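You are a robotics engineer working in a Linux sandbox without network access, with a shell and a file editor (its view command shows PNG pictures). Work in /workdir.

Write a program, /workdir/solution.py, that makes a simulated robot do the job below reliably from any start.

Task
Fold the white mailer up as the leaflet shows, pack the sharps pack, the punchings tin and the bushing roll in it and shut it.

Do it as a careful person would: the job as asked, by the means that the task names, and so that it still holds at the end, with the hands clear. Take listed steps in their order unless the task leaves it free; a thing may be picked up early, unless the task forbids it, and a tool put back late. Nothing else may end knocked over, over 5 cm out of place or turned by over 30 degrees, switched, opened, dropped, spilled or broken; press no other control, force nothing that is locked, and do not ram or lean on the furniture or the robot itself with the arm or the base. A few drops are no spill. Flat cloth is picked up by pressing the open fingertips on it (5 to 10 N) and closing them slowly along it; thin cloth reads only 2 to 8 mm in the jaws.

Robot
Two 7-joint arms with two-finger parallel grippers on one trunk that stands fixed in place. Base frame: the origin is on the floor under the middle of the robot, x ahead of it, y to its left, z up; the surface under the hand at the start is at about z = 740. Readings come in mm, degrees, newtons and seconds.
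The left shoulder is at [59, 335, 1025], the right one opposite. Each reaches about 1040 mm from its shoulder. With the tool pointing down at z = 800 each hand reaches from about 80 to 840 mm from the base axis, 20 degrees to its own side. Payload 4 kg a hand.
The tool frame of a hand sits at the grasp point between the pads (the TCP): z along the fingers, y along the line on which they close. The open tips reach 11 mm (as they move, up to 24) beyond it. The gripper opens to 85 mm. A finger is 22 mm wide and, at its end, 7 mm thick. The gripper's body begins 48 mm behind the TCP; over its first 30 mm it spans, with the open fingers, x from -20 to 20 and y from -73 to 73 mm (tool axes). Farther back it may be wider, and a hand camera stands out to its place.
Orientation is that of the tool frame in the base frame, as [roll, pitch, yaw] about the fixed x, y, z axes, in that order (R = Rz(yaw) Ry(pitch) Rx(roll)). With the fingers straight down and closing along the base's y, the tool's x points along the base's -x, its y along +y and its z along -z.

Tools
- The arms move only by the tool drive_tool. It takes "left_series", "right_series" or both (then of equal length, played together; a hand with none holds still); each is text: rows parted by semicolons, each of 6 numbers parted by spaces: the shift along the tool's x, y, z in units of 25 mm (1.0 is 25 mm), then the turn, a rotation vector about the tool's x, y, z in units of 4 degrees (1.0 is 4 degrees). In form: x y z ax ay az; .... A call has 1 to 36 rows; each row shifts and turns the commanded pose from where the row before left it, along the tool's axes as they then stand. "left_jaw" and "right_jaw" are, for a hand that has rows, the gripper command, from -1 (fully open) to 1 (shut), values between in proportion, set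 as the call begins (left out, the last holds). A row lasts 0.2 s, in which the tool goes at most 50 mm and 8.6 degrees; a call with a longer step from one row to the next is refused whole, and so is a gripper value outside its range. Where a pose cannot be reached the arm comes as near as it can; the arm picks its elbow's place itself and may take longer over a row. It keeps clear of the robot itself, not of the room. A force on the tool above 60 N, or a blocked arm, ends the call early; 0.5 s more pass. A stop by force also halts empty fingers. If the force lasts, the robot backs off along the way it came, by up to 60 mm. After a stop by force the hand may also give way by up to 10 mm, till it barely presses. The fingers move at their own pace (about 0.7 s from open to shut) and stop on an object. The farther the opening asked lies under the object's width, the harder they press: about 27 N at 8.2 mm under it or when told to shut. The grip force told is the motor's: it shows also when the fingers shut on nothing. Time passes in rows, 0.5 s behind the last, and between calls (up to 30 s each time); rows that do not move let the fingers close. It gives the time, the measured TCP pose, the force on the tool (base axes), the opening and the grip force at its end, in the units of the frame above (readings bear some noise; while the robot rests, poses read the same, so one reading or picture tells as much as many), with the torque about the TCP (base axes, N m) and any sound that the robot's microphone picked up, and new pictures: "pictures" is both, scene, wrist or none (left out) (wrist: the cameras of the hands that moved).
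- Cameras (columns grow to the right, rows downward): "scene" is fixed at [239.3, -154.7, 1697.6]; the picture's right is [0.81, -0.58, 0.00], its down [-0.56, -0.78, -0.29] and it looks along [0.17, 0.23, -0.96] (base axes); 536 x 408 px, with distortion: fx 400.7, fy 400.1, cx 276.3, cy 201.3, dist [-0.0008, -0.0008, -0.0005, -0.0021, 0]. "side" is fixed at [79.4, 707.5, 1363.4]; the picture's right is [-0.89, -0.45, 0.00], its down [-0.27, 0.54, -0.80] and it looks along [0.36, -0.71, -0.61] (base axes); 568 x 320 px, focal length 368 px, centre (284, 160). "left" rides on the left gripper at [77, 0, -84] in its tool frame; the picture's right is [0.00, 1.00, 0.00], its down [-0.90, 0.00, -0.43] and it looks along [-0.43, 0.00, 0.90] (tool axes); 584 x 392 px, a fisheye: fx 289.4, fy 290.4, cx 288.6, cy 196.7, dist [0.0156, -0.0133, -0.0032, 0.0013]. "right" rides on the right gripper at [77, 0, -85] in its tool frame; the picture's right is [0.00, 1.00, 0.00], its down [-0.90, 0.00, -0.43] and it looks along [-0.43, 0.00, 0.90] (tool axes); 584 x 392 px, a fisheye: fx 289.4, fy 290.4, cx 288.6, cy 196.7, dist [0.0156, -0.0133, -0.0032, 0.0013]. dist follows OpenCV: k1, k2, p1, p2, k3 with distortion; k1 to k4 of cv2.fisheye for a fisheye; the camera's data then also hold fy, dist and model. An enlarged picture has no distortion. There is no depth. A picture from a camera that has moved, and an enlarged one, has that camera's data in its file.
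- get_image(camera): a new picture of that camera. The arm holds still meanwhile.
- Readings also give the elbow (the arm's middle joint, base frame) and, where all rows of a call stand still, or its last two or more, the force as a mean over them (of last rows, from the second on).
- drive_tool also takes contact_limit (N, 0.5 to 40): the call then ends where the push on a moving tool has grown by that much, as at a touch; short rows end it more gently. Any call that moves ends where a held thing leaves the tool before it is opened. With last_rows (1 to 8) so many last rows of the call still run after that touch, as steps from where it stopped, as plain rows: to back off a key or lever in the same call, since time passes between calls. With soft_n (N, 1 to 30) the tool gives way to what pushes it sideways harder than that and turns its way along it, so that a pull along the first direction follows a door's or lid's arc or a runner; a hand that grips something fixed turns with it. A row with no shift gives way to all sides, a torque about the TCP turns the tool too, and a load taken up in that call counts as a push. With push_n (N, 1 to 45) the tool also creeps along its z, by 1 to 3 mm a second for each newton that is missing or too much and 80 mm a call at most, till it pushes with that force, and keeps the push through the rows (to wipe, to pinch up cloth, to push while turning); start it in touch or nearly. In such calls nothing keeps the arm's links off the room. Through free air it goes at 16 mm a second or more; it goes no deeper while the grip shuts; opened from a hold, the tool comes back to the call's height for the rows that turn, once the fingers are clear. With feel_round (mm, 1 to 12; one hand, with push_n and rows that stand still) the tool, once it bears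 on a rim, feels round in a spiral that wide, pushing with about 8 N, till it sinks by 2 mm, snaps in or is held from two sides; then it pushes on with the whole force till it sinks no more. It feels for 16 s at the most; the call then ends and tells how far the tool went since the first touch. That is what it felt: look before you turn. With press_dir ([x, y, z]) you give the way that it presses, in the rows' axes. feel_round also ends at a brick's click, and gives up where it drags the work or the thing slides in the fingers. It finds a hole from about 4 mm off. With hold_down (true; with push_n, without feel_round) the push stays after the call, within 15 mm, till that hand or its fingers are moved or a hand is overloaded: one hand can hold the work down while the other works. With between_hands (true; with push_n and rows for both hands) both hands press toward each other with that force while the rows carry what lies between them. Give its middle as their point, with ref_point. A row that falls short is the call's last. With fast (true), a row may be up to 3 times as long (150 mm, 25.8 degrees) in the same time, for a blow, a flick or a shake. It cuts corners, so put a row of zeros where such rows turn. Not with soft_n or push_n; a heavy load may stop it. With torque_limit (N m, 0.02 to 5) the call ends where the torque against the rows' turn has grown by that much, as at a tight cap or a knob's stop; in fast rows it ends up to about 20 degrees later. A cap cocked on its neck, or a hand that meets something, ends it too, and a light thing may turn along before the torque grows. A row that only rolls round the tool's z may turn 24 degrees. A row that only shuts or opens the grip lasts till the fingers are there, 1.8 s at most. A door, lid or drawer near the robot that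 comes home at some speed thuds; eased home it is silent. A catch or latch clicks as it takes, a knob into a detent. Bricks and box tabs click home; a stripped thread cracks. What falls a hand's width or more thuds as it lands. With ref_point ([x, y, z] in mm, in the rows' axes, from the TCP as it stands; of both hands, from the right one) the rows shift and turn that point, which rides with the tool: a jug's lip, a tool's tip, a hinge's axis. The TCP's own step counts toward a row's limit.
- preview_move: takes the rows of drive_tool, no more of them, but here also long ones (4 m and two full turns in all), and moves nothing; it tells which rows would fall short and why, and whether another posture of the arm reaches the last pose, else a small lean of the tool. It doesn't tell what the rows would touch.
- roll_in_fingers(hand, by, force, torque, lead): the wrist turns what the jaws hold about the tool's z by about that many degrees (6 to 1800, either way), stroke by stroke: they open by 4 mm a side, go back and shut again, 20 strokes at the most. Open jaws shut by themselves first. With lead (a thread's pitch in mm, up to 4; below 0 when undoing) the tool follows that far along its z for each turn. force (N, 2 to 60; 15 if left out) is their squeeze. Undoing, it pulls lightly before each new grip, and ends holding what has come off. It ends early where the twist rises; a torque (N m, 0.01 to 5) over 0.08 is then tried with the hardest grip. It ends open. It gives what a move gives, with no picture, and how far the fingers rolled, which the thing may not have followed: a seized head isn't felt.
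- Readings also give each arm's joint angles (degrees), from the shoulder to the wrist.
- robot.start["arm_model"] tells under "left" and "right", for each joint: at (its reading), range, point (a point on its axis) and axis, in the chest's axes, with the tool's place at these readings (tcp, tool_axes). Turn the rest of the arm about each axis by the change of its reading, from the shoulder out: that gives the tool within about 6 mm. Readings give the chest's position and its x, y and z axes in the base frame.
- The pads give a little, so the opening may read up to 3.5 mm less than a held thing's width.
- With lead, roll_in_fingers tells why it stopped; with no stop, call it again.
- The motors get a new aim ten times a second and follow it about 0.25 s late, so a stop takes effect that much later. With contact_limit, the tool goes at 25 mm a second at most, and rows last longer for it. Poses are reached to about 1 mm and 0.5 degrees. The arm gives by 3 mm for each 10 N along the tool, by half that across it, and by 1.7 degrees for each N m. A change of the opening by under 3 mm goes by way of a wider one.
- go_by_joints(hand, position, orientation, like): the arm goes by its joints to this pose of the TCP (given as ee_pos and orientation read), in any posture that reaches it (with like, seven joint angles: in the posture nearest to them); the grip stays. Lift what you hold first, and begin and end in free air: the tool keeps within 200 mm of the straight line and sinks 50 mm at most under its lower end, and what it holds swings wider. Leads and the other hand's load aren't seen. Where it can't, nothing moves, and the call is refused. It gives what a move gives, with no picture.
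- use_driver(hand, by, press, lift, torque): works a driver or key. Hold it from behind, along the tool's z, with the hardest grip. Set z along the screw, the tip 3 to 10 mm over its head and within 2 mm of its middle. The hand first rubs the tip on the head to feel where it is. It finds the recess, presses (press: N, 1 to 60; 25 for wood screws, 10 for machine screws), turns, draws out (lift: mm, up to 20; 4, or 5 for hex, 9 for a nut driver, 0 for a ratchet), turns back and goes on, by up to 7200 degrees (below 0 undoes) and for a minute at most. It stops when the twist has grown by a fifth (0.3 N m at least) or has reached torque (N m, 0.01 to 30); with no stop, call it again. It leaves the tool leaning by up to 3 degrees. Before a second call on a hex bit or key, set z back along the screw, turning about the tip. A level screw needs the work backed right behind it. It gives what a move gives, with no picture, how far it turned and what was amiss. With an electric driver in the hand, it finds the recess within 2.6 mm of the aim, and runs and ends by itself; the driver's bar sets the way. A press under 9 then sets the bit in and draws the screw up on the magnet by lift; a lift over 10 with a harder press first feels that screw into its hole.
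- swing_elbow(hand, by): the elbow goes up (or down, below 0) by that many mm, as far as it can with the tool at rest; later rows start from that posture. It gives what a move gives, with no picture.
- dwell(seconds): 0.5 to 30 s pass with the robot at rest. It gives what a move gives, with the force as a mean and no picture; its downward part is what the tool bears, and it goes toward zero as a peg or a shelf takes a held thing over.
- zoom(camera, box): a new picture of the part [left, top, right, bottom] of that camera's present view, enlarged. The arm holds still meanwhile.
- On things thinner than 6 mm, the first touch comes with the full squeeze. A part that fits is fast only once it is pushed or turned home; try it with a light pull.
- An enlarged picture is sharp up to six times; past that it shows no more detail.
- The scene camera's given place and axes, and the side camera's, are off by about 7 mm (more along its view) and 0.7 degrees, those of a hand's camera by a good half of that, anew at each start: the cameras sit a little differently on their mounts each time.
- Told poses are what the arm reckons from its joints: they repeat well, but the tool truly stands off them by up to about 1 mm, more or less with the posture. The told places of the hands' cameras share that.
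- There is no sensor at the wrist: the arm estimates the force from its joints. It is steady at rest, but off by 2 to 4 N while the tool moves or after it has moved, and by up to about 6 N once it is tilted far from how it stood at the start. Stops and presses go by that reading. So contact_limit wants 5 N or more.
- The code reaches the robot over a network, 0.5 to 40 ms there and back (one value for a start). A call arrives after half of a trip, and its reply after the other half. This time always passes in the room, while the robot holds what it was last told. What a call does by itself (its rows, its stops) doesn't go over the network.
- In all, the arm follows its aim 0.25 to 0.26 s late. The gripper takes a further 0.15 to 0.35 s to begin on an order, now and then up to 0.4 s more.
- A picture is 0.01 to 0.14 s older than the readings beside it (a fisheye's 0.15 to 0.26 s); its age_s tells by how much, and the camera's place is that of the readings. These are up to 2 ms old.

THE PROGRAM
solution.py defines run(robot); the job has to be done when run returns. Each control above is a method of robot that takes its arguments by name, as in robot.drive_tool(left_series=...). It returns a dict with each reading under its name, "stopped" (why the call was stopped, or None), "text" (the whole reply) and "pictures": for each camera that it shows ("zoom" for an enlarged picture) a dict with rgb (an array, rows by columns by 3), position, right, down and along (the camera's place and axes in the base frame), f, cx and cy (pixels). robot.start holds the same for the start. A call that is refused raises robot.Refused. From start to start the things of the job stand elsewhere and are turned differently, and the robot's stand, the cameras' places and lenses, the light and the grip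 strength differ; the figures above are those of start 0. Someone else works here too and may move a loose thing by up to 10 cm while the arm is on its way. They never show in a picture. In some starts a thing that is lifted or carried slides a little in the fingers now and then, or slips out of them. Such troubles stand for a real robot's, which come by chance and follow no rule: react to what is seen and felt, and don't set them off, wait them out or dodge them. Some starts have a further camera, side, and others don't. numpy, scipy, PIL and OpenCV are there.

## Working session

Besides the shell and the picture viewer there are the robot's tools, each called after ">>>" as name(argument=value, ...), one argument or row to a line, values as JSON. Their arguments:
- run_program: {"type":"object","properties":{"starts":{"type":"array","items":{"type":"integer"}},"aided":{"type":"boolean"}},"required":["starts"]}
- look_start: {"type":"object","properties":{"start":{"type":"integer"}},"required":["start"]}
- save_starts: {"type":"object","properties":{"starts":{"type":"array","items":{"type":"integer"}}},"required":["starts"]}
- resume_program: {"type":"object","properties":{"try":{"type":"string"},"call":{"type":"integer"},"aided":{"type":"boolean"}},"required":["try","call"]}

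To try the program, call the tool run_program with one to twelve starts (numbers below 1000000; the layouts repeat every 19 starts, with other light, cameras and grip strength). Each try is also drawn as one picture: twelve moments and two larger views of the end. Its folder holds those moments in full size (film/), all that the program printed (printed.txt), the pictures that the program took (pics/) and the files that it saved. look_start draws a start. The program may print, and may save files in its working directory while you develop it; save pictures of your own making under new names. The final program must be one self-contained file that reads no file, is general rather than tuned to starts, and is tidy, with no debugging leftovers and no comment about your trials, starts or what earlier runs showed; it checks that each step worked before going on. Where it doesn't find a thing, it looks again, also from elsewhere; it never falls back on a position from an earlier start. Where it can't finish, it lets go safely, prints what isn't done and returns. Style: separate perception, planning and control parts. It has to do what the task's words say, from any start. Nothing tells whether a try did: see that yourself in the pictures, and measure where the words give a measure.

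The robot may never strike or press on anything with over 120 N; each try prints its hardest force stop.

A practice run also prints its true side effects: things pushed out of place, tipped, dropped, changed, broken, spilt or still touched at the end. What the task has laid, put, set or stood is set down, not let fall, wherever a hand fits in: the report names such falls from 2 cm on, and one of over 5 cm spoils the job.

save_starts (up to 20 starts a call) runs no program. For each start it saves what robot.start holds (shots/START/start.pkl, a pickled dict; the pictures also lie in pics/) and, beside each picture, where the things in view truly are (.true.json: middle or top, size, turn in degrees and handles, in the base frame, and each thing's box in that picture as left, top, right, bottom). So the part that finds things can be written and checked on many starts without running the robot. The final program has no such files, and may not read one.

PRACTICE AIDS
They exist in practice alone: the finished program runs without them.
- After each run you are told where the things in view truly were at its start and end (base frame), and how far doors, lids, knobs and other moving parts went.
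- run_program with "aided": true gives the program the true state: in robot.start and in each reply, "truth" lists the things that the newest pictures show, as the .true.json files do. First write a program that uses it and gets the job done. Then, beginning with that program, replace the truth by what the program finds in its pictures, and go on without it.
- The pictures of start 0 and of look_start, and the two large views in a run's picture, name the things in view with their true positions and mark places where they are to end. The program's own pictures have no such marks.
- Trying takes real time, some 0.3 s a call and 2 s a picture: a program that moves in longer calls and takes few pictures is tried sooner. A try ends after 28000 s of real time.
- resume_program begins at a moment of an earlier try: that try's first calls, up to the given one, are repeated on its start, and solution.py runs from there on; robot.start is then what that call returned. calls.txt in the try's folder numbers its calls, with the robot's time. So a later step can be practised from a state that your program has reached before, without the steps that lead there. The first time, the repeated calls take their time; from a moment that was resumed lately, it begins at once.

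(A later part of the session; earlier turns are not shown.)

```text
truly, at the start (base frame, mm): white mailer middle [485.0, 4.0, 741.0], turned -27.0 degrees; sharps pack middle [689.0, -243.0, 748.0], turned -179.0 degrees; white mailer inside top [487.0, 7.0, 743.0], turned -27.0 degrees; punchings tin middle [387.0, -170.0, 749.0], turned 72.0 degrees; bushing roll middle [341.0, -241.0, 748.0], turned 88.0 degrees; care kit case middle [467.0, -395.0, 754.0], turned -90.0 degrees; small cleaner bottle middle [537.0, -600.0, 786.0], turned -90.0 degrees; white mailer left outer wall middle [376.0, 60.0, 741.0], turned to -0.0 degrees (shut 90.0, open 0.0); white mailer left wall top middle [347.0, 75.0, 741.0], turned to 0.0 degrees (shut 90.0, open 0.0); white mailer left front ear middle [342.0, -20.0, 741.0], turned to -0.0 degrees (shut 90.0, open 0.0); white mailer left inner wall middle [319.0, 90.0, 741.0], turned to 0.0 degrees (shut 90.0, open 0.0); white mailer left back ear middle [421.0, 134.0, 741.0], turned to 0.0 degrees (shut 90.0, open 0.0); humidity gauge middle [397.0, -600.0, 755.0], turned -90.0 degrees; white mailer front wall middle [444.0, -74.0, 741.0], turned to 0.0 degrees (shut 90.0, open 0.0); white mailer back wall middle [525.0, 82.0, 741.0], turned to -0.0 degrees (shut 90.0, open 0.0); polish bottle middle [547.0, -690.0, 791.0], turned -90.0 degrees
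truly, at the end (base frame, mm): white mailer middle [407.0, 102.0, 741.0], turned -91.0 degrees; sharps pack middle [443.0, 98.0, 751.0], turned -91.0 degrees; white mailer inside top [411.0, 102.0, 743.0], turned -91.0 degrees; punchings tin middle [391.0, 148.0, 752.0], turned 80.0 degrees; bushing roll middle [391.0, 80.0, 751.0], turned 134.0 degrees; white mailer right wall top middle [406.0, 11.0, 800.0], turned to 90.1 degrees (shut 90.0, open 0.0); white mailer left wall top middle [408.0, 192.0, 799.0], turned to 90.6 degrees (shut 90.0, open 0.0); white mailer right outer wall middle [406.0, 8.0, 771.0], turned to 89.5 degrees (shut 90.0, open 0.0); white mailer right front ear middle [373.0, 12.0, 770.0], turned to 89.5 degrees (shut 90.0, open 0.0); white mailer left front ear middle [375.0, 192.0, 770.0], turned to 89.5 degrees (shut 90.0, open 0.0); white mailer left outer wall middle [408.0, 195.0, 771.0], turned to 89.5 degrees (shut 90.0, open 0.0); white mailer right inner wall middle [407.0, 15.0, 771.0], turned to 89.2 degrees (shut 90.0, open 0.0); white mailer right lid wing middle [408.0, 21.0, 777.0], turned to 93.4 degrees (shut 90.0, open 0.0); white mailer left inner wall middle [408.0, 188.0, 771.0], turned to 88.7 degrees (shut 90.0, open 0.0); white mailer left lid wing middle [410.0, 182.0, 777.0], turned to 93.5 degrees (shut 90.0, open 0.0); white mailer right back ear middle [440.0, 11.0, 770.0], turned to 89.5 degrees (shut 90.0, open 0.0)
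truly, parts that move: white mailer left outer wall turns from 90 (shut) to 0 (open) degrees: -0 at the start, -0 to 90.5 on the way, 89.5 at the end; white mailer left wall top turns from 90 (shut) to 0 (open) degrees: 0 at the start, -1.2 to 98.9 on the way, 90.6 at the end; white mailer left front ear turns from 90 (shut) to 0 (open) degrees: -0 at the start, -45.3 to 156.4 on the way, 89.5 at the end; white mailer left inner wall turns from 90 (shut) to 0 (open) degrees: 0 at the start, 0 to 109.1 on the way, 88.7 at the end; white mailer left back ear turns from 90 (shut) to 0 (open) degrees: 0 at the start, -32.5 to 158.6 on the way, 89.5 at the end; white mailer front wall turns from 90 (shut) to 0 (open) degrees: 0 at the start, 0 to 151.1 on the way, 89 at the end; white mailer back wall turns from 90 (shut) to 0 (open) degrees: -0 at the start, -0 to 155.6 on the way, 89.2 at the end; white mailer left lid wing turns from 90 (shut) to 0 (open) degrees: 0 at the start, 0 to 161.3 on the way, 93.5 at the end
Could not pack the sharps pack: it slipped out of the fingers
The mailer is folded, packed and shut.

start 206: the program ran to its end; ended at 844 s after 572 calls; force stops 0; side effects: none; picture: runs/059_start206/film.png
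truly, at the start (base frame, mm): white mailer middle [417.0, 6.0, 741.0], turned -89.0 degrees; sharps pack middle [529.0, -246.0, 748.0], turned 19.0 degrees; white mailer inside top [421.0, 6.0, 743.0], turned -89.0 degrees; punchings tin middle [417.0, -279.0, 749.0], turned 54.0 degrees; bushing roll middle [653.0, -235.0, 748.0], turned 136.0 degrees; care kit case middle [517.0, -445.0, 754.0], turned -90.0 degrees; white mailer right inner wall middle [420.0, -181.0, 741.0], turned to 0.0 degrees (shut 90.0, open 0.0); white mailer right wall top middle [420.0, -149.0, 741.0], turned to 0.0 degrees (shut 90.0, open 0.0); white mailer left outer wall middle [415.0, 128.0, 741.0], turned to -0.0 degrees (shut 90.0, open 0.0); white mailer left back ear middle [502.0, 123.0, 741.0], turned to 0.0 degrees (shut 90.0, open 0.0); white mailer right back ear middle [506.0, -109.0, 741.0], turned to 0.0 degrees (shut 90.0, open 0.0); white mailer back wall middle [505.0, 7.0, 741.0], turned to -0.0 degrees (shut 90.0, open 0.0); white mailer left wall top middle [415.0, 161.0, 741.0], turned to 0.0 degrees (shut 90.0, open 0.0); white mailer right outer wall middle [419.0, -117.0, 741.0], turned to -0.0 degrees (shut 90.0, open 0.0); white mailer right lid wing middle [595.0, -95.0, 741.0], turned to 0.0 degrees (shut 90.0, open 0.0); white mailer left inner wall middle [414.0, 193.0, 741.0], turned to 0.0 degrees (shut 90.0, open 0.0)
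truly, at the end (base frame, mm): white mailer middle [418.0, 52.0, 741.0], turned -91.0 degrees; sharps pack middle [450.0, 50.0, 751.0], turned 89.0 degrees; white mailer inside top [422.0, 52.0, 743.0], turned -91.0 degrees; punchings tin middle [401.0, 99.0, 752.0], turned 80.0 degrees; bushing roll middle [400.0, 30.0, 751.0], turned 161.0 degrees; white mailer right wall top middle [416.0, -38.0, 799.0], turned to 92.1 degrees (shut 90.0, open 0.0); white mailer left wall top middle [419.0, 142.0, 799.0], turned to 92.7 degrees (shut 90.0, open 0.0); white mailer right outer wall middle [416.0, -42.0, 771.0], turned to 89.5 degrees (shut 90.0, open 0.0); white mailer right front ear middle [383.0, -38.0, 770.0], turned to 89.5 degrees (shut 90.0, open 0.0); white mailer left front ear middle [386.0, 142.0, 770.0], turned to 89.5 degrees (shut 90.0, open 0.0); white mailer left outer wall middle [419.0, 145.0, 771.0], turned to 89.5 degrees (shut 90.0, open 0.0); white mailer right inner wall middle [417.0, -35.0, 771.0], turned to 87.2 degrees (shut 90.0, open 0.0); white mailer right lid wing middle [420.0, -29.0, 777.0], turned to 92.9 degrees (shut 90.0, open 0.0); white mailer left inner wall middle [419.0, 138.0, 771.0], turned to 86.6 degrees (shut 90.0, open 0.0); white mailer left lid wing middle [422.0, 133.0, 777.0], turned to 93.3 degrees (shut 90.0, open 0.0); white mailer right back ear middle [450.0, -39.0, 770.0], turned to 89.5 degrees (shut 90.0, open 0.0)
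truly, parts that move: white mailer right inner wall turns from 90 (shut) to 0 (open) degrees: 0 at the start, 0 to 109 on the way, 87.2 at the end; white mailer right wall top turns from 90 (shut) to 0 (open) degrees: 0 at the start, -1 to 99.3 on the way, 92.1 at the end; white mailer left outer wall turns from 90 (shut) to 0 (open) degrees: -0 at the start, -0 to 90.5 on the way, 89.5 at the end; white mailer left back ear turns from 90 (shut) to 0 (open) degrees: 0 at the start, -31.5 to 157.1 on the way, 89.5 at the end; white mailer right back ear turns from 90 (shut) to 0 (open) degrees: 0 at the start, -59.5 to 155.2 on the way, 89.5 at the end; white mailer back wall turns from 90 (shut) to 0 (open) degrees: -0 at the start, -0 to 155.1 on the way, 87.9 at the end; white mailer left wall top turns from 90 (shut) to 0 (open) degrees: 0 at the start, -1.5 to 99.5 on the way, 92.7 at the end; white mailer right outer wall turns from 90 (shut) to 0 (open) degrees: -0 at the start, -0 to 90.5 on the way, 89.5 at the end
The mailer is folded, packed and shut.

start 207: the program ran to its end; ended at 839 s after 572 calls; force stops 0; side effects: none; picture: runs/059_start207/film.png
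truly, at the start (base frame, mm): white mailer middle [482.0, 139.0, 741.0], turned -60.0 degrees; sharps pack middle [680.0, -163.0, 748.0], turned 104.0 degrees; white mailer inside top [486.0, 141.0, 743.0], turned -60.0 degrees; punchings tin middle [467.0, -131.0, 749.0], turned 73.0 degrees; bushing roll middle [350.0, -57.0, 748.0], turned 17.0 degrees; white mailer left lid wing middle [583.0, 317.0, 741.0], turned to 0.0 degrees (shut 90.0, open 0.0); white mailer left back ear middle [500.0, 283.0, 741.0], turned to 0.0 degrees (shut 90.0, open 0.0); white mailer lid middle [634.0, 226.0, 741.0], turned to -0.0 degrees (shut 90.0, open 0.0); white mailer back wall middle [559.0, 183.0, 741.0], turned to -0.0 degrees (shut 90.0, open 0.0); white mailer left outer wall middle [421.0, 246.0, 741.0], turned to -0.0 degrees (shut 90.0, open 0.0); white mailer left wall top middle [405.0, 274.0, 741.0], turned to 0.0 degrees (shut 90.0, open 0.0); white mailer left inner wall middle [389.0, 301.0, 741.0], turned to 0.0 degrees (shut 90.0, open 0.0); white mailer tuck flap middle [705.0, 267.0, 741.0], turned to -0.0 degrees (shut 90.0, open 0.0); scrap tray middle [527.0, 498.0, 754.0], turned -90.0 degrees; care kit case middle [517.0, -345.0, 754.0], turned -90.0 degrees; white mailer right inner wall middle [575.0, -22.0, 741.0], turned to 0.0 degrees (shut 90.0, open 0.0)
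truly, at the end (base frame, mm): white mailer middle [430.0, 146.0, 741.0], turned -88.0 degrees; sharps pack middle [462.0, 146.0, 751.0], turned 92.0 degrees; white mailer inside top [434.0, 146.0, 743.0], turned -88.0 degrees; punchings tin middle [413.0, 191.0, 752.0], turned 83.0 degrees; bushing roll middle [414.0, 123.0, 751.0], turned 0.0 degrees; white mailer right wall top middle [433.0, 56.0, 799.0], turned to 91.5 degrees (shut 90.0, open 0.0); white mailer left wall top middle [428.0, 236.0, 800.0], turned to 90.0 degrees (shut 90.0, open 0.0); white mailer right front ear middle [398.0, 55.0, 771.0], turned to 89.5 degrees (shut 90.0, open 0.0); white mailer right outer wall middle [433.0, 53.0, 771.0], turned to 89.5 degrees (shut 90.0, open 0.0); white mailer left outer wall middle [428.0, 240.0, 771.0], turned to 89.5 degrees (shut 90.0, open 0.0); white mailer left front ear middle [393.0, 235.0, 771.0], turned to 89.5 degrees (shut 90.0, open 0.0); white mailer right inner wall middle [433.0, 60.0, 771.0], turned to 87.8 degrees (shut 90.0, open 0.0); white mailer right lid wing middle [436.0, 66.0, 777.0], turned to 93.7 degrees (shut 90.0, open 0.0); white mailer left inner wall middle [428.0, 233.0, 771.0], turned to 89.3 degrees (shut 90.0, open 0.0); white mailer left lid wing middle [431.0, 227.0, 777.0], turned to 94.1 degrees (shut 90.0, open 0.0); white mailer left back ear middle [462.0, 237.0, 770.0], turned to 89.5 degrees (shut 90.0, open 0.0)
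truly, parts that move: white mailer left lid wing turns from 90 (shut) to 0 (open) degrees: 0 at the start, 0 to 161.6 on the way, 94.1 at the end; white mailer left back ear turns from 90 (shut) to 0 (open) degrees: 0 at the start, -36.1 to 155.4 on the way, 89.5 at the end; white mailer lid turns from 90 (shut) to 0 (open) degrees: -0 at the start, -64.1 to 93.4 on the way, 93.4 at the end; white mailer back wall turns from 90 (shut) to 0 (open) degrees: -0 at the start, -0 to 157.4 on the way, 87.6 at the end; white mailer left outer wall turns from 90 (shut) to 0 (open) degrees: -0 at the start, -0 to 90.5 on the way, 89.5 at the end; white mailer left wall top turns from 90 (shut) to 0 (open) degrees: 0 at the start, -0.8 to 99.4 on the way, 90 at the end; white mailer left inner wall turns from 90 (shut) to 0 (open) degrees: 0 at the start, 0 to 107.9 on the way, 89.3 at the end; white mailer tuck flap turns from 90 (shut) to 0 (open) degrees: -0 at the start, -0 to 99.8 on the way, 85.6 at the end
The mailer is folded, packed and shut.

start 208: the program ran to its end; ended at 789 s after 541 calls; force stops 0; side effects: none; picture: runs/059_start208/film.png
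truly, at the start (base frame, mm): white mailer middle [344.0, 129.0, 741.0], turned -82.0 degrees; sharps pack middle [633.0, -184.0, 748.0], turned -159.0 degrees; white mailer inside top [348.0, 129.0, 743.0], turned -82.0 degrees; punchings tin middle [358.0, -193.0, 749.0], turned 99.0 degrees; bushing roll middle [458.0, -164.0, 748.0], turned -117.0 degrees; white mailer back wall middle [431.0, 140.0, 741.0], turned to -0.0 degrees (shut 90.0, open 0.0); white mailer lid middle [517.0, 152.0, 741.0], turned to -0.0 degrees (shut 90.0, open 0.0); white mailer right back ear middle [445.0, 25.0, 741.0], turned to 0.0 degrees (shut 90.0, open 0.0); white mailer right lid wing middle [532.0, 50.0, 741.0], turned to 0.0 degrees (shut 90.0, open 0.0); care kit case middle [417.0, -345.0, 754.0], turned -90.0 degrees; white mailer right outer wall middle [360.0, 7.0, 741.0], turned to -0.0 degrees (shut 90.0, open 0.0); white mailer left back ear middle [414.0, 255.0, 741.0], turned to 0.0 degrees (shut 90.0, open 0.0); white mailer left lid wing middle [504.0, 254.0, 741.0], turned to 0.0 degrees (shut 90.0, open 0.0); white mailer right wall top middle [365.0, -25.0, 741.0], turned to 0.0 degrees (shut 90.0, open 0.0); white mailer tuck flap middle [599.0, 163.0, 741.0], turned to -0.0 degrees (shut 90.0, open 0.0); white mailer left outer wall middle [328.0, 250.0, 741.0], turned to -0.0 degrees (shut 90.0, open 0.0)
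truly, at the end (base frame, mm): white mailer middle [382.0, 108.0, 741.0], turned -90.0 degrees; sharps pack middle [410.0, 110.0, 751.0], turned -78.0 degrees; white mailer inside top [386.0, 108.0, 743.0], turned -90.0 degrees; punchings tin middle [358.0, 155.0, 752.0], turned 153.0 degrees; bushing roll middle [366.0, 85.0, 751.0], turned -106.0 degrees; white mailer right wall top middle [383.0, 17.0, 800.0], turned to 89.1 degrees (shut 90.0, open 0.0); white mailer left wall top middle [382.0, 198.0, 799.0], turned to 92.7 degrees (shut 90.0, open 0.0); white mailer right outer wall middle [383.0, 14.0, 771.0], turned to 89.5 degrees (shut 90.0, open 0.0); white mailer right front ear middle [349.0, 17.0, 770.0], turned to 89.5 degrees (shut 90.0, open 0.0); white mailer left outer wall middle [382.0, 201.0, 771.0], turned to 89.5 degrees (shut 90.0, open 0.0); white mailer left front ear middle [349.0, 198.0, 770.0], turned to 89.8 degrees (shut 90.0, open 0.0); white mailer right inner wall middle [383.0, 21.0, 771.0], turned to 90.2 degrees (shut 90.0, open 0.0); white mailer right lid wing middle [382.0, 28.0, 777.0], turned to 95.4 degrees (shut 90.0, open 0.0); white mailer left inner wall middle [382.0, 194.0, 771.0], turned to 86.6 degrees (shut 90.0, open 0.0); white mailer left lid wing middle [381.0, 188.0, 777.0], turned to 95.8 degrees (shut 90.0, open 0.0); white mailer right back ear middle [415.0, 18.0, 769.0], turned to 89.5 degrees (shut 90.0, open 0.0)
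truly, parts that move: white mailer back wall turns from 90 (shut) to 0 (open) degrees: -0 at the start, -0 to 158 on the way, 91.3 at the end; white mailer lid turns from 90 (shut) to 0 (open) degrees: -0 at the start, -65.5 to 89.4 on the way, 89.4 at the end; white mailer right back ear turns from 90 (shut) to 0 (open) degrees: 0 at the start, -68.9 to 160 on the way, 89.5 at the end; white mailer right lid wing turns from 90 (shut) to 0 (open) degrees: 0 at the start, -0.1 to 164 on the way, 95.4 at the end; white mailer right outer wall turns from 90 (shut) to 0 (open) degrees: -0 at the start, -0 to 90.5 on the way, 89.5 at the end; white mailer left back ear turns from 90 (shut) to 0 (open) degrees: 0 at the start, -68.9 to 157.6 on the way, 89.5 at the end; white mailer left lid wing turns from 90 (shut) to 0 (open) degrees: 0 at the start, 0 to 164.8 on the way, 95.8 at the end; white mailer right wall top turns from 90 (shut) to 0 (open) degrees: 0 at the start, -1.4 to 99.6 on the way, 89.1 at the end
The mailer is folded, packed and shut.
```

```bash
cd /workdir; ls runs/059_start202 | head; ls runs/059_start202/pics | wc -l; ls runs/059_start202/pics | tail -5; cat runs/059_start202/printed.txt | head; wc -l runs/059_start202/calls.txt; sed -n '430,520p' runs/059_start202/calls.txt | cut -c1-200; grep -n "while " src/*.py
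```

```text
calls.txt
film
film.png
pics
printed.txt
solution.py
188
332_left.png
333_right.json
333_right.png
335_right.json
335_right.png
46246 runs/059_start202/calls.txt
430 552.2 s drive_tool
431 553.0 s drive_tool
432 553.6 s drive_tool
433 554.4 s drive_tool
434 555.1 s drive_tool
435 555.8 s drive_tool
436 556.5 s drive_tool
437 557.2 s drive_tool
438 557.9 s drive_tool
439 558.6 s drive_tool
440 559.3 s drive_tool
441 560.0 s drive_tool
442 560.7 s drive_tool
443 561.4 s drive_tool
444 562.1 s drive_tool
445 562.8 s drive_tool
446 563.5 s drive_tool
447 564.2 s drive_tool
448 564.9 s drive_tool
449 565.6 s drive_tool
450 566.4 s drive_tool
451 567.1 s drive_tool
452 567.8 s drive_tool
453 568.5 s drive_tool
454 569.2 s drive_tool
455 569.9 s drive_tool
456 570.6 s drive_tool
457 571.3 s drive_tool
458 572.0 s drive_tool
459 572.7 s drive_tool
460 573.4 s drive_tool
461 574.1 s drive_tool
462 574.8 s drive_tool
463 575.5 s drive_tool
464 576.2 s drive_tool
465 576.9 s drive_tool
466 577.6 s drive_tool
467 578.3 s drive_tool
468 579.0 s drive_tool
469 579.8 s drive_tool
470 580.5 s drive_tool
471 581.2 s drive_tool
472 581.9 s drive_tool
473 582.6 s drive_tool
474 583.3 s drive_tool
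475 584.0 s drive_tool
476 584.7 s drive_tool
477 585.4 s drive_tool
478 586.1 s drive_tool
479 586.8 s drive_tool
480 587.5 s drive_tool
481 588.2 s drive_tool
482 588.9 s drive_tool
483 589.6 s drive_tool
484 590.3 s drive_tool
485 591.0 s drive_tool
486 591.8 s drive_tool
487 592.5 s drive_tool
488 593.2 s drive_tool
489 593.9 s drive_tool
490 594.6 s drive_tool
491 595.3 s drive_tool
492 596.0 s drive_tool
493 596.7 s drive_tool
494 597.4 s drive_tool
495 598.1 s drive_tool
496 598.8 s drive_tool
497 599.5 s drive_tool
498 600.2 s drive_tool
499 601.0 s drive_tool
500 601.6 s drive_tool
501 602.4 s drive_tool
502 603.1 s drive_tool
503 603.8 s drive_tool
504 604.5 s drive_tool
505 605.2 s drive_tool
506 605.9 s drive_tool
507 606.6 s drive_tool
508 607.3 s drive_tool
509 608.0 s drive_tool
510 608.7 s drive_tool
511 609.4 s drive_tool
512 610.1 s drive_tool
513 610.8 s drive_tool
514 611.5 s drive_tool
515 612.2 s drive_tool
516 613.0 s drive_tool
517 613.7 s drive_tool
518 614.4 s drive_tool
519 615.1 s drive_tool
520 615.8 s drive_tool
src/c_planning.py:66:    The hand of that side works while the other holds the mailer down."""
src/d_control.py:99:        while any(paths.values()):
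src/e_job.py:57:        while self.failures < self.ATTEMPTS and slips < self.SLIPS:
```

```bash
cd /workdir && cat src/d_control.py src/e_job.py
```

```text
# ---------------------------------------------------------------------------------------------
# Control
# ---------------------------------------------------------------------------------------------

Press = namedtuple("Press", "start free push")   # the pose and the force reading before it, and its force


class Trouble(Exception):
    """A step did not work."""


class Slipped(Trouble):
    """What the fingers held has left them."""


def require(condition, complaint):
    if not condition:
        raise Trouble(complaint)


def swing_between(hand, a, b):
    """The turn from one pose to another. In a half turn the camera passes on the side away from
    the shoulder, where the wrist has no stop."""
    swing = rotvec_of(a.axes.T @ b.axes)
    if norm(swing) > 150 and abs(wrist_roll(hand, Pose(a.position, a.axes @ turn(swing / 2)))) > 90:
        return swing * (1 - 360 / norm(swing))
    return swing


def interpolate(paths, step):
    """Splits the hands' paths into equally many rows of at most this length and 8 degrees."""
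    rows = {hand: [] for hand in paths}
    for k in range(1, max(len(path) for path in paths.values())):
        legs = {}
        for hand, path in paths.items():
            a, b = path[min(k - 1, len(path) - 1)], path[min(k, len(path) - 1)]
            legs[hand] = a, b.position - a.position, swing_between(hand, a, b)
        longest = max(max(norm(shift) / step, norm(swing) / 8) for _, shift, swing in legs.values())
        count = max(np.ceil(longest - 1e-6), 1)
        for hand, (a, shift, swing) in legs.items():
            rows[hand] += [Pose(a.position + t * shift, a.axes @ turn(t * swing))
                           for t in np.arange(1, count + 1) / count]
    return rows


def series_text(poses):
    rows = [(*(a.axes.T @ (b.position - a.position) / 25), *(rotvec_of(a.axes.T @ b.axes) / 4))
            for a, b in zip(poses, poses[1:])]
    return ";".join(" ".join(f"{value:.5f}" for value in row) for row in rows)


class Hands:
    """Moves the arms through absolute poses and keeps track of what they were last told."""

    ROWS = 36                                         # in one call
    STIFFNESS = vec(1.5, 1.5, 2.6)                    # N/mm at the fingertips
    POSTURE = [-10, 30, -40, 85, 18, 72, 55]          # elbow up, wrist in the middle of its range

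    def __init__(self, robot):
        self.robot, self.reading = robot, robot.start
        self.aim = {hand: self.pose(hand) for hand in SIDES}
        self.opening = {hand: self.width(hand) for hand in SIDES}
        self.trail = {hand: [] for hand in SIDES}     # the way back to where the hand was last clear
        self.pressing = {}
        self.clicks = 0

    def pose(self, hand):
        axes = Rotation.from_euler("xyz", self.reading[f"{hand}_orientation"], degrees=True).as_matrix()
        return Pose(vec(*self.reading[f"{hand}_ee_pos"]), axes)

    def force(self, hand):
        return vec(*self.reading[f"{hand}_contact_force"])

    def width(self, hand):
        return self.reading[f"{hand}_width"]

    def note(self, reading):
        self.reading = reading
        self.clicks += reading["text"].count("click")

    def take_posture(self, hand, pose):
        orientation = Rotation.from_matrix(pose.axes).as_euler("xyz", degrees=True)
        self.note(self.robot.go_by_joints(hand=hand, position=pose.position.tolist(),
                                          orientation=orientation.tolist(), like=self.POSTURE))
        self.aim[hand] = self.pose(hand)
        self.mark_clear(hand)

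    def mark_clear(self, *hands):
        """These hands are free to rise: they need never back out farther than to here."""
        self.trail.update({hand: [] for hand in hands})

    def move(self, hand, path, opening=None, **options):
        self.move_together({hand: path}, {} if opening is None else {hand: opening}, **options)

    def move_together(self, paths, openings=None, step=40.0, touch=None, carrying=False):
        """Follows the paths at `step` mm a row. A push that grows by `touch` (N) is trouble."""
        openings = openings or {}
        self.opening.update(openings)
        while any(paths.values()):
            rows = interpolate({hand: [self.aim[hand], *path] for hand, path in paths.items()}, step)
            batch = {hand: poses[:self.ROWS] for hand, poses in rows.items()}
            done, stop = self.drive(batch, openings, touch)
            paths = {hand: poses[done:] for hand, poses in rows.items()}
            if not stop:
                continue
            lost = self.reset_aims(paths)
            if stop == "out of reach":
                short = max(norm(lost.pop(hand).position - self.aim[hand].position) for hand in paths)
                require(short < 20 and any(paths.values()), "a pose is out of the arm's reach")
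            elif "held thing" not in stop:
                raise Trouble(f"an arm met something ({stop})")
            elif carrying:
                self.mark_clear(*paths)
                raise Slipped("it slipped out of the fingers")
            self.move_together({hand: [pose] for hand, pose in lost.items()}, openings, step=10)
            for hand in set(self.pressing) - set(paths):
                self.bear(hand, self.pressing[hand].push)

    def reset_aims(self, moved):
        """After a stop the robot aims where it stands, unless a hand is still felt to press.
        Gives the aims that are lost."""
        lost = {hand: self.aim[hand] for hand in SIDES if hand in moved or not self.bears(hand)}
        self.aim.update({hand: self.pose(hand) for hand in lost})
        return lost

    def drive(self, rows, openings, touch):
        """One call of the robot. Gives how many of its rows were begun, and why it ended early."""
        order = {f"{hand}_series": series_text([self.aim[hand], *poses]) for hand, poses in rows.items()}
        for hand in set(openings) & set(rows):
            order[f"{hand}_jaw"] = float(np.clip(1 - openings[hand] / 42.5, -1, 1))
        if touch:
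            order["contact_limit"] = touch
        self.note(self.robot.drive_tool(**order))
        _, fell_short, details = self.reading["text"].partition("out of reach")
        row = re.search(r"row (\d+)", self.reading["stopped"] or details)
        done = min(int(row.group(1)) if row else self.ROWS, *(len(poses) for poses in rows.values()))
        for hand, poses in rows.items():
            self.trail[hand] += [(self.opening[hand], pose) for pose in [self.aim[hand], *poses[:done - 1]]]
            self.aim[hand] = poses[done - 1]
        return done, self.reading["stopped"] or fell_short

    def lower(self, hand, pose, **options):
        """Goes to a pose gently, ready to stop at anything in the way."""
        self.move(hand, [pose], touch=12, **options)

    def grip(self, hand, opening):
        """Sets the jaws, waits for them and gives the opening that they reach."""
        self.move(hand, [self.aim[hand]] * 2, opening)
        return self.width(hand)

    def wait(self, seconds):
        self.note(self.robot.dwell(seconds=seconds))

    def insist(self, hand):
        """Aims lower by as much as the arm has given way upward under its load."""
        given = self.pose(hand).position[2] - self.aim[hand].position[2]
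        self.move(hand, [raised(self.aim[hand], -np.clip(given, 0, 10))], step=3)

    def press(self, hand, push):
        """From just over a surface, bears on it with this force and stays so."""
        self.pressing[hand] = Press(self.aim[hand], self.force(hand), push)
        self.move(hand, [raised(self.aim[hand], push[2] / self.STIFFNESS[2] - HOVER)], step=6)
        self.bear(hand, push)

    def bear(self, hand, push):
        """Sets the force of a hand that presses."""
        press = self.pressing[hand] = self.pressing[hand]._replace(push=push)
        for _ in range(3):
            excess = self.force(hand) - press.free + push
            if np.all(np.abs(excess) < (1.5, 1.5, 4)):
                break
            self.move(hand, [shifted(self.aim[hand], np.clip(excess / self.STIFFNESS, -8, 8))], step=6)
        require(self.bears(hand), "the pressing finger found nothing under it")

    def bears(self, hand):
        press = self.pressing.get(hand)
        return press and self.force(hand)[2] - press.free[2] > -0.4 * press.push[2]

    def lift_off(self, *hands):
        paths = {hand: [self.pressing.pop(hand).start] for hand in hands if hand in self.pressing}
        self.move_together(paths, step=8)

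    def back_out(self, hand):
        """Goes back the way that the hand came, with the jaws as they were on it."""
        self.pressing.pop(hand, None)
        for opening, stretch in groupby(self.trail[hand][::-1], key=lambda entry: entry[0]):
            self.grip(hand, opening)
            self.move(hand, [pose for _, pose in stretch])
        self.mark_clear(hand)


# ---------------------------------------------------------------------------------------------
# The job
# ---------------------------------------------------------------------------------------------

UPRIGHT = 82.0                     # on a wall that leans out more, the ears stick up into the side's fold


def folds(panel, low, high):
    return [{panel: angle} for angle in np.arange(low, high + 1, 3.0)]


def side_folds(side):
    """The ways in which a side may come to rest: locked, lifted, or rolled and sprung out."""
    strips = [f"{side} {strip}" for strip in ("outer wall", "wall top", "inner wall")]
    rests = [(90, 88, 91)] + [(outer, 0, 0) for outer in range(0, 55, 3)]
    rests += [(outer, 55, inner) for outer in range(38, 66, 3) for inner in (0, 25, 37, 49, 58)]
    return [dict(zip(strips, angles)) for angles in rests]


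BACK_FOLDS = [{"back wall": back, "lid": lid} for back in range(65, 100, 6) for lid in range(-50, -10, 3)]
BACK_FOLDS += [{"back wall": back, "lid": 0} for back in range(0, 65, 3)]
LID_FOLDS = [{"lid": lid, "tuck flap": 88 if lid > 64 else 48} for lid in range(-40, 100, 2)]


class Job:
    """The steps of the job. Each looks at what is left to do, does it and checks it, so that a
    step that fails can simply be taken again. Between steps a hand either stands by or holds."""

    ATTEMPTS, SLIPS = 4, 10                        # of one step, before the job is given up

    def __init__(self, robot):
        self.robot, self.hands, self.eyes = robot, Hands(robot), Eyes(robot)
        self.mailer, self.desk, self.spots = Mailer(x=np.mean(WORKSPACE[0])), None, {}
        self.loose = set()                         # panels that are bent but not yet held fast
        self.options = ()                          # the folds in which the last moves may have ended
        self.held_at = None
        self.failures = 0                          # of the present step

    def steps(self):
        steps = [("find the mailer and the things", self.survey),
                 ("lay the blank square", self.square_up),
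                 ("fold up the front wall", self.fold_front_wall),
                 ("fold up the back wall", self.fold_back_wall)]
        for side, end in (("right", "back"), ("right", "front"), ("left", "front"), ("left", "back")):
            steps.append((f"fold in the {side} {end} ear", partial(self.fold_ear, side, end)))
        for side in ("left", "right"):
            steps.append((f"roll and lock the {side} side", partial(self.fold_side, side)))
        for side in ("right", "left"):
            steps.append((f"fold in the {side} lid wing", partial(self.fold_wing, side)))
        steps.append(("fold the tuck flap", self.fold_tuck_flap))
        for item in ITEMS:
            steps.append((f"pack the {item.name}", partial(self.pack, item)))
        return steps + [("shut the lid", self.shut_lid)]

    def attempt(self, what, step):
        self.failures = slips = 0
        while self.failures < self.ATTEMPTS and slips < self.SLIPS:
            try:
                step()
                return True
            except (Trouble, self.robot.Refused) as trouble:
                print(f"Could not {what}: {trouble}")
                if isinstance(trouble, Slipped):
                    slips += 1
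                else:
                    self.failures += 1
                self.withdraw()
        return False

    def withdraw(self):
        """Lets go safely: each hand undoes its last moves, the holding one last, and stands by."""
        for hand in sorted(SIDES, key=lambda hand: hand in self.hands.pressing):
            for action in (self.hands.back_out, self.stand_by) if self.desk else ():
                try:
                    action(hand)
                except (Trouble, self.robot.Refused) as trouble:
                    print(f"While the {hand} hand withdrew: {trouble}")

    def plan(self, side="right"):
        return Plan(self.mailer, side)

    # Looking

    def look(self, cameras=CAMERAS):
        self.hands.wait(0.5)
        return self.eyes.look(self.hands.reading, cameras)

    def track(self, cameras=SIDES):
        """Looks how the mailer now lies and is folded; gives how far it has shifted."""
        before, views = self.mailer.origin, self.look(cameras)
        fit = self.eyes.follow(views, self.mailer, sorted(self.loose), self.options)
        if not fit.sound:
            views = self.look()
            found = self.eyes.locate(views, self.mailer, 60).mailer
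            fit = self.eyes.follow(views, found, sorted(self.loose), self.options)
            require(fit.sound, "the mailer does not look as it should")
        self.mailer, self.options = fit.mailer, ()
        return norm(self.mailer.origin - before)

    def expect(self, angles, options):
        """Notes the folds that the next moves should leave, and the others that they might."""
        self.mailer, self.options = self.mailer.but(angles), options
        self.loose.update(angles)

    def check_fold(self, panel, least, complaint="it sprang back", cameras=SIDES):
        self.track(cameras)
        require(self.mailer[panel] > least, complaint)

    def survey(self):
        first_views = self.look()
        rough = self.eyes.locate(first_views, self.mailer, 180, CAMERAS)
        middle = rough.mailer["y"] if rough.sound else 100 * self.failures - 50
        for hand, s in SIDES.items():
            self.hands.take_posture(hand, Pose(vec(440, middle - 200 * s, 980), tool(90 * s)))
        views = self.look()
        fit = self.eyes.locate(views, rough.mailer, 180, CAMERAS)
        require(fit.sound, "no flat white blank is to be seen")
        self.mailer, self.desk = fit.mailer, self.eyes.desk(first_views + views, fit.mailer)
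        require(self.desk, "no free table is to be seen round the blank")
        for item in ITEMS:
            self.find(item, first_views + views)

    def find(self, item, views=None):
        """Looks for an item all over the desk, from one place after another."""
        for lookout in [None] + lookouts(self.mailer, self.desk):
            if lookout:
< truncated lines 318-376 >
...f.slide_blank(goal, Cage(route))
        views = self.calibrate()
        self.stand_by(*SIDES)
        offset, askew = norm(self.mailer.origin - goal.origin), wrap(self.mailer["yaw"] - SQUARE_YAW)
        require(offset < 10 and abs(askew) < 5, "it did not follow the fingers")
        for item in ITEMS:
            spot = self.find(item, views)
            require(working_room([self.mailer], item, spot) > -8, f"the {item.name} is in the way")
        self.stand_by("right")

    def slide_blank(self, goal, cage):
        self.hands.move_together(cage.paths([self.mailer], 10, 80), dict.fromkeys(SIDES, 0))
        require(self.track() < 25, "it has been moved")
        route = blank_route(self.mailer, goal, self.desk)
        self.hands.move_together(cage.paths(route[:1], 10, 10))
        self.hands.move_together(cage.paths(route[:1], 10), step=6)
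        self.hands.move_together(cage.paths(route, 1.5), step=10)
        self.hands.move_together(cage.paths(route[-1:], 7, 2), step=6)
        self.hands.move_together(cage.paths(route[-1:], 7, 60))
        self.hands.mark_clear(*SIDES)
        self.mailer = route[-1].but({"yaw": SQUARE_YAW})

    def set_aside(self, item, route):
        self.park(item, self.pick_up(item, -self.mailer["yaw"]), route)

    def park(self, item, grasp, route):
        """Puts the held item down in easy reach, clear of the others and of the mailer's route."""
        plan, spot = self.plan(), parking_spot(item, route, self.desk, self.spots)
        require(spot, f"there is no free place for the {item.name}")
        over_place = partial(plan.grasp, plan.local(spot), width=item.width, tilt=plan.tilt_to_reach(grasp))
        self.carry([raised(self.hands.aim["right"], 26), over_place(30)])
        self.set_down(item, over_place, 0)
        self.spots[item] = spot

    # Folding

    def lift_edge(self, side, paths, panel, rest):
        """Lifts a flat panel, which should then rest at this angle. `paths` makes a plan's way
        there, stroke and way off."""
        self.hands.move(side, paths(self.plan(side))[0][:1], 0)
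        self.track([side])
        way_there, stroke, way_off = paths(self.plan(side))
        self.expect({panel: rest}, folds(panel, 0, rest + 33))
        self.hands.move(side, way_there)
        self.hands.move(side, stroke, step=6)
        self.hands.move(side, way_off, step=12)
        self.hands.mark_clear(side)

    def fold_front_wall(self):
        wall = "front wall"
        self.hold("right", "behind the front wall")
        if self.mailer[wall] <= 18:
            self.lift_edge("right", partial(Plan.front_lift, push=12 + self.failures), wall, 30)
            self.check_fold(wall, 18, "its edge slipped off the finger")
        way_in, way_out = self.plan().front_overfold(155 + 2 * self.failures)
        self.expect({wall: 88, "left front ear": -18, "right front ear": -18}, folds(wall, 0, 120))
        self.hands.move("right", way_in[:1], 0)
        self.hands.move("right", way_in[1:], step=15)
        self.hands.wait(8)
        self.hands.move("right", way_out)
        self.stand_by("right")
        self.check_fold(wall, UPRIGHT)

    def fold_back_wall(self):
        wall, wing = "back wall", "right lid wing"
        if self.failures:
            self.track()
        if self.mailer[wall] < 15 and self.mailer[wing] <= 25:
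            self.hold("right", "on the lid")
            self.hands.move("right", [raised(self.plan().wing_lift(0)[0][0], 40)])
            self.lift_edge("right", partial(Plan.wing_lift, push=10.5 + self.failures), wing, 36)
            self.hands.move("right", [raised(self.hands.aim["right"], 50)])
            self.check_fold(wing, 25, "the lid's wing slipped off the finger")
        self.hold("right", "out of the back wall's way")
        way_in, way_out = self.plan().back_overfold(155 + 2 * self.failures)
        self.pinch("right", way_in[0], 32, 41)
        self.expect({wall: 87, "lid": -33, wing: 12, "left back ear": -30, "right back ear": -30}, BACK_FOLDS)
        self.hands.move("right", way_in)
        self.hands.wait(2)
        self.hands.insist("right")
        self.hands.wait(7)
        self.hands.move("right", way_out)
        self.unpinch("right", 32, 56)
        self.stand_by("right")
        self.check_fold(wall, UPRIGHT, cameras=["right", "scene"])

    def pinch(self, hand, pose, opening, run_up):
        self.hands.move(hand, [backed(pose, run_up + 40), backed(pose, run_up)], opening)
        self.hands.move(hand, [pose], step=20)
        require(1 < self.hands.grip(hand, 0) < 6, "the jaws missed the card")

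    def unpinch(self, hand, opening, distance):
        self.hands.grip(hand, opening)
        self.hands.move(hand, [backed(self.hands.aim[hand], distance)])
        self.hands.mark_clear(hand)

    def crease_flap(self, side, flap, paths, opening, top):
        way_there, sweep, creasing, way_off = paths(opening, top)
        self.expect({flap: 92}, folds(flap, -45, 135))
        self.hands.move(side, way_there, opening)
        self.hands.move(side, sweep + [creasing], step=12)
        self.hands.grip(side, Plan.crease_opening(top))
        self.hands.wait(4 + 2 * self.failures)
        self.hands.grip(side, opening)
        self.hands.move(side, way_off, step=15)
        self.stand_by(side)

    def fold_ear(self, side, end):
        ear = f"{side} {end} ear"
        self.hold(side, "on the floor")
        self.expect({}, folds(ear, -57, 0))
        self.track([side])
        self.crease_flap(side, ear, partial(self.plan(side).ear_fold, end), 34, 157 + 4 * self.failures)
        self.check_fold(ear, 80)

    def fold_side(self, side):
        outer, options = f"{side} outer wall", side_folds(side)
        self.hold(side, "on the floor")
        if self.mailer[outer] <= 10:
            self.lift_edge(side, partial(Plan.shoulder_lift, push=6 + self.failures), outer, 17)
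            self.check_fold(outer, 10, "its edge slipped off the finger")
        self.hands.bear(other(side), -28 * EZ)
        plan = self.plan(side)
        self.expect(options[0], options)
        self.loose -= {*options[0], f"{side} front ear", f"{side} back ear"}
        if plan.mailer[outer] <= 80:
            self.hands.clicks = 0
            self.roll_side(plan)
        else:
            self.hands.move(side, [plan.astride(10, height) for height in (80, 24)], 23)
        self.lock_side(plan)
        self.check_fold(outer, 80, "it sprang open")
        require(self.hands.clicks, "its tabs did not click home")

    def roll_side(self, plan):
        side = plan.side
        if plan.mailer[f"{side} wall top"] < 20:
            way_there, arc, way_back = plan.side_raise()
            roll = plan.side_roll(52)
            self.hands.move(side, way_there, 0)
            self.hands.move(side, arc, step=15)
            self.hands.move(side, way_back + roll[:1])
        else:
            roll = plan.side_regrip(52)
            self.hands.move(side, roll[:1])
        self.hands.grip(side, 52)
        self.hands.move(side, roll[1:], step=15)
        for opening, pose in plan.side_close():
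            self.hands.grip(side, opening)
            self.hands.move(side, [pose])

    def lock_side(self, plan):
        """Squeezes the double wall shut, lifting a little so that its tabs slide over the floor,
        then draws them down into their slots and presses them home."""
        side, width = plan.side, self.hands.width(plan.side)
        for _ in range(8):
            self.hands.move(side, [plan.astride(max(width - 6, 10), 24)])
            self.hands.grip(side, max(width - 8, 0))
            self.hands.move(side, [plan.astride(max(width - 10, 10), 28)] * 3, 0)
            width = self.hands.width(side)
            if width < 10.2:
                break
            self.hands.grip(side, width + 1)
        self.hands.move(side, [plan.astride(10, 17)], 0, step=4)
        self.hands.move(side, [plan.astride(10, 21)])
        self.unpinch(side, 22, 58)
        if width < 12:
            self.hands.grip(side, 0)
            self.hands.move(side, [plan.over_tabs()])
            self.hands.press(side, -22 * EZ)
        self.stand_by(side)

    def fold_wing(self, side, held_at="on the floor"):
        wing = f"{side} lid wing"
        self.hold(side, held_at)
        self.track([side])
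        plan = self.plan(side)
        if self.mailer[wing] < 45:
            grip = partial(plan.wing_grip, tilt=plan.lid_tilt + 4)
            self.pinch(side, grip(0), 60, 90)
            self.expect({wing: 60}, folds(wing, 0, 90))
            self.hands.move(side, [grip(a) for a in (*range(8, 121, 8), *range(112, 55, -8))])
            self.unpinch(side, 38, 60)
        self.crease_flap(side, wing, plan.wing_fold, 38, 162 + 3 * self.failures)
        self.check_fold(wing, 88)

    def fold_tuck_flap(self):
        flap = "tuck flap"
        self.hold("left", "on the floor")
        plan = self.plan("left")
        angles = *np.linspace(self.mailer[flap], 104 + 8 * self.failures, 14), *range(96, 47, -8)
        path = [plan.tuck_grip(angle, plan.lid_tilt) for angle in angles]
        self.pinch("left", path[0], 60, 80)
        self.expect({flap: 50}, folds(flap, 0, 90))
        self.hands.move("left", path)
        self.unpinch("left", 38, 90)
        self.stand_by("left", "right")
        self.check_fold(flap, 38)

    # Packing

    def in_box(self, item):
        return np.all(np.abs(self.plan().local(self.spots[item]).xy) < (FLOOR_X, FLOOR_Y))

    def obstacles(self, item):
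        others = {thing: spot for thing, spot in self.spots.items() if thing is not item}
        return self.plan().obstacles(self.desk, others)

    def pick_up(self, item, liked):
        """Comes down over the item, looking again on the way, and grips it."""
        plan, height = self.plan(), 110
        for _ in range(8):
            grasp, opening, room = plan.choose_grasp(item, self.spots[item], self.obstacles(item), liked)
            require(room > 0, "the fingers have no room round it")
            over_item = partial(plan.grasp, grasp, width=item.width, tilt=plan.tilt_to_reach(grasp))
            self.hands.move("right", [over_item(max(height, 45)), over_item(height)], opening)
            if height == GRIP_HEIGHT:
                require(abs(self.hands.grip("right", 0) - item.width) < 5, "the jaws missed it")
                return grasp
            spot = self.eyes.find_near(self.look(["right"]), item, self.spots[item].xy)
            if spot:
                self.spots[item], height = spot, 45 if height > 45 else GRIP_HEIGHT
            else:
                height = 110
                self.hands.move("right", [over_item(height)])
                self.find(item)
        raise Trouble("it is not where it seemed to be")

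    def carry(self, path, **options):
        self.hands.move("right", path, carrying=True, **options)

    def set_down(self, item, over_place, floor):
        """`over_place` gives the hand's pose for a height of the fingertips."""
        self.hands.lower("right", over_place(floor + GRIP_HEIGHT + 7), carrying=True)
        self.carry([over_place(floor + GRIP_HEIGHT - 0.8)], step=5)
        self.hands.grip("right", item.width + 6)
        self.hands.mark_clear("right")
        self.hands.move("right", [over_place(70)])
        self.hands.mark_clear("right")

    def pack(self, item):
        self.track()
        self.find(item)
        if not self.in_box(item):
            self.make_room(item)
            self.put_in(item)
        if self.plan().shortfall(item, self.spots[item]) > 8:
            self.push_aside(item)

    def make_room(self, item):
        """Sets aside the things still to be packed that leave the fingers no room round this one."""
        for thing in ITEMS[ITEMS.index(item) + 1:]:
            room = self.plan().choose_grasp(item, self.spots[item], self.obstacles(item), 180)[-1]
            if room <= 1 and item_gap(item, self.spots[item], thing, self.spots[thing]) < 25:
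                self.set_aside(thing, [self.mailer])

    def put_in(self, item):
        berth = self.plan().choose_berth(item, self.obstacles(item))
        require(berth, "there is no room for it in the box")
        grasp = self.pick_up(item, berth.yaw)
        if norm(self.plan().tilt_to_reach(grasp)) > 3:    # a leaning hand does not fit into the box
            self.park(item, grasp, [self.mailer])
            grasp = self.pick_up(item, berth.yaw)
        self.carry(self.plan().way_to_gate(grasp, berth.yaw, 30, item.width))
        self.carry(self.plan().way_into_box(berth, item.width)[:1])
        self.track()
        self.carry(self.plan().way_into_box(berth, item.width))
        self.set_down(item, partial(self.plan().grasp, berth, width=item.width), 2 * HALF_CARD)
        self.check_packed(item)

    def push_aside(self, item):
        self.hold("right", "on the far side wall")
        self.check_packed(item)
        way_there, behind, stroke = self.plan().push(item, self.spots[item])
        self.hands.move("right", way_there, 0)
        self.hands.lower("right", behind)
        self.hands.move("right", stroke, step=12)
        self.stand_by("right")
        self.stand_by("left")
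        self.check_packed(item)
        require(self.plan().shortfall(item, self.spots[item]) < 8, "it did not slide aside")

    def check_packed(self, item):
        self.stand_by("right")
        self.track()
        spot = self.eyes.find_near(self.look(), item, self.mailer.origin[:2], 90)
        require(spot, "it is not to be seen in the box")
        self.spots[item] = spot
        require(self.in_box(item), "it lies outside the box")

    # Shutting

    def shut_lid(self):
        self.track(CAMERAS)
        for side in SIDES:
            if self.mailer[f"{side} lid wing"] < 88 and self.plan().lid_tilt < 15:
                self.fold_wing(side, "on the far side wall")
        self.hold("right", "on the far side wall")
        self.track()
        plan = self.plan()
        press, way_off = plan.lid_press()
        self.expect({"back wall": 89, "lid": 91, "tuck flap": 88}, LID_FOLDS)
        self.loose = {"back wall", "lid"}
        if plan.mailer["tuck flap"] < 80:
            way_there, stroke = plan.lid_close(9 + 3 * self.failures)
            self.hands.move("right", way_there, LID_OPENING)
            self.hands.move("right", stroke, touch=20)
        else:
            self.hands.move("right", way_off[::-1], LID_OPENING)
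        self.hands.move("right", press, step=6)
        self.hands.wait(8)
        self.hands.move("right", way_off)
        self.stand_by("right")
        self.stand_by("left")
        self.track()
        require(self.plan().lid_tilt > 86, "it did not stay down")


def run(robot):
    job = Job(robot)
    steps = job.steps()
    for index, (what, step) in enumerate(steps):
        if not job.attempt(what, step):
            print("Not done:", "; ".join(what for what, _ in steps[index:]))
            return
    print("The mailer is folded, packed and shut.")
```

```bash
cd /workdir && sed -n 122,192p src/e_job.py; sed -n '395,432p' runs/059_start202/calls.txt; ls runs/059_start202/pics | sort -n | tail -8; ls runs/059_start202/film
```

```text
    def find(self, item, views=None):
        """Looks for an item all over the desk, from one place after another."""
        for lookout in [None] + lookouts(self.mailer, self.desk):
            if lookout:
                self.hands.move("right", [lookout])
            spot = self.eyes.find_on_desk(self.look() if lookout or not views else views, item, self.desk)
            if spot:
                self.spots[item] = spot
                return spot
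        raise Trouble(f"the {item.name} is not to be seen")

    def calibrate(self):
        """Finds how the cameras sit on their mounts, from the flat blank seen from several places."""
        views = []
        for poses in zip(*(self.plan(hand).viewpoints() for hand in SIDES)):
            self.hands.move_together({hand: [pose] for hand, pose in zip(SIDES, poses)})
            views += self.look(SIDES)
        views += self.look(["scene"])
        fit = self.eyes.locate(views, self.mailer, 180)
        require(fit.count > 100, "the blank is not to be seen")
        for hand in SIDES:
            own = self.eyes.settle([view for view in views if view.camera == hand], fit.mailer, [hand])
            require(own.sound, "the blank does not look as it should")
        self.mailer = self.eyes.settle(views, fit.mailer, ["scene"]).mailer
        return views

    # Holding

    def stand_by(self, *hands):
        square = self.mailer.but({"yaw": SQUARE_YAW})
        self.hands.lift_off(*hands)
        self.hands.mark_clear(*hands)
        self.hands.move_together({hand: Plan(square, hand).way_to_standby(self.hands.aim[hand])
                                  for hand in hands})
        self.hands.mark_clear(*hands)

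    def hold(self, side, place):
        """The other hand presses the mailer to the table for the work on this side."""
        hand = other(side)
        if hand not in self.hands.pressing or self.held_at != place:
            if self.hands.pressing:
                self.stand_by(*self.hands.pressing)
            pose, opening, _ = self.plan(side).hold(place)
            self.hands.move(hand, [raised(pose, 80)], opening)
            self.track()
            pose, _, push = self.plan(side).hold(place)
            self.hands.move(hand, [raised(pose, 65)])
            self.hands.lower(hand, pose)
            self.hands.press(hand, push)
            self.held_at = place

    # Laying out

    def square_up(self):
        """Slides the blank to where both hands can work on it, after clearing its way."""
        if self.failures:
            self.survey()
        goal = work_place(self.mailer, self.desk, self.spots)
        route = blank_route(self.mailer, goal, self.desk)
        for item in ITEMS:
            if working_room(route, item, self.spots[item]) < 0:
                self.set_aside(item, route)
        self.slide_blank(goal, Cage(route))
        views = self.calibrate()
        self.stand_by(*SIDES)
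        offset, askew = norm(self.mailer.origin - goal.origin), wrap(self.mailer["yaw"] - SQUARE_YAW)
        require(offset < 10 and abs(askew) < 5, "it did not follow the fingers")
        for item in ITEMS:
            spot = self.find(item, views)
            require(working_room([self.mailer], item, spot) > -8, f"the {item.name} is in the way")
395 527.5 s drive_tool
396 528.2 s drive_tool
397 529.0 s drive_tool
398 529.7 s drive_tool
399 530.4 s drive_tool
400 531.1 s drive_tool
401 531.8 s drive_tool
402 532.5 s drive_tool
403 533.2 s drive_tool
404 533.9 s drive_tool
405 534.6 s drive_tool
406 535.3 s drive_tool
407 536.0 s drive_tool
408 536.7 s drive_tool
409 537.4 s drive_tool
410 538.1 s drive_tool
411 538.9 s drive_tool
412 539.5 s drive_tool
413 540.3 s drive_tool
414 541.0 s drive_tool
415 541.7 s drive_tool
416 542.4 s drive_tool
417 543.1 s drive_tool
418 543.8 s drive_tool
419 544.5 s drive_tool
420 545.2 s drive_tool
421 545.9 s drive_tool
422 546.6 s drive_tool
423 547.3 s drive_tool
424 548.0 s drive_tool
425 548.7 s drive_tool
426 549.4 s drive_tool
427 550.1 s drive_tool
428 550.8 s drive_tool
429 551.5 s drive_tool
430 552.2 s drive_tool
431 553.0 s drive_tool
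432 553.6 s drive_tool
1651_right.json
1651_right.png
1653_scene.json
1653_scene.png
1654_left.json
1654_left.png
1655_right.json
1655_right.png
00_0s.png
01_544s.png
02_1679s.png
03_3821s.png
04_6387s.png
05_8691s.png
06_11826s.png
07_16090s.png
08_20795s.png
09_25533s.png
10_29782s.png
11_33015s.png
```

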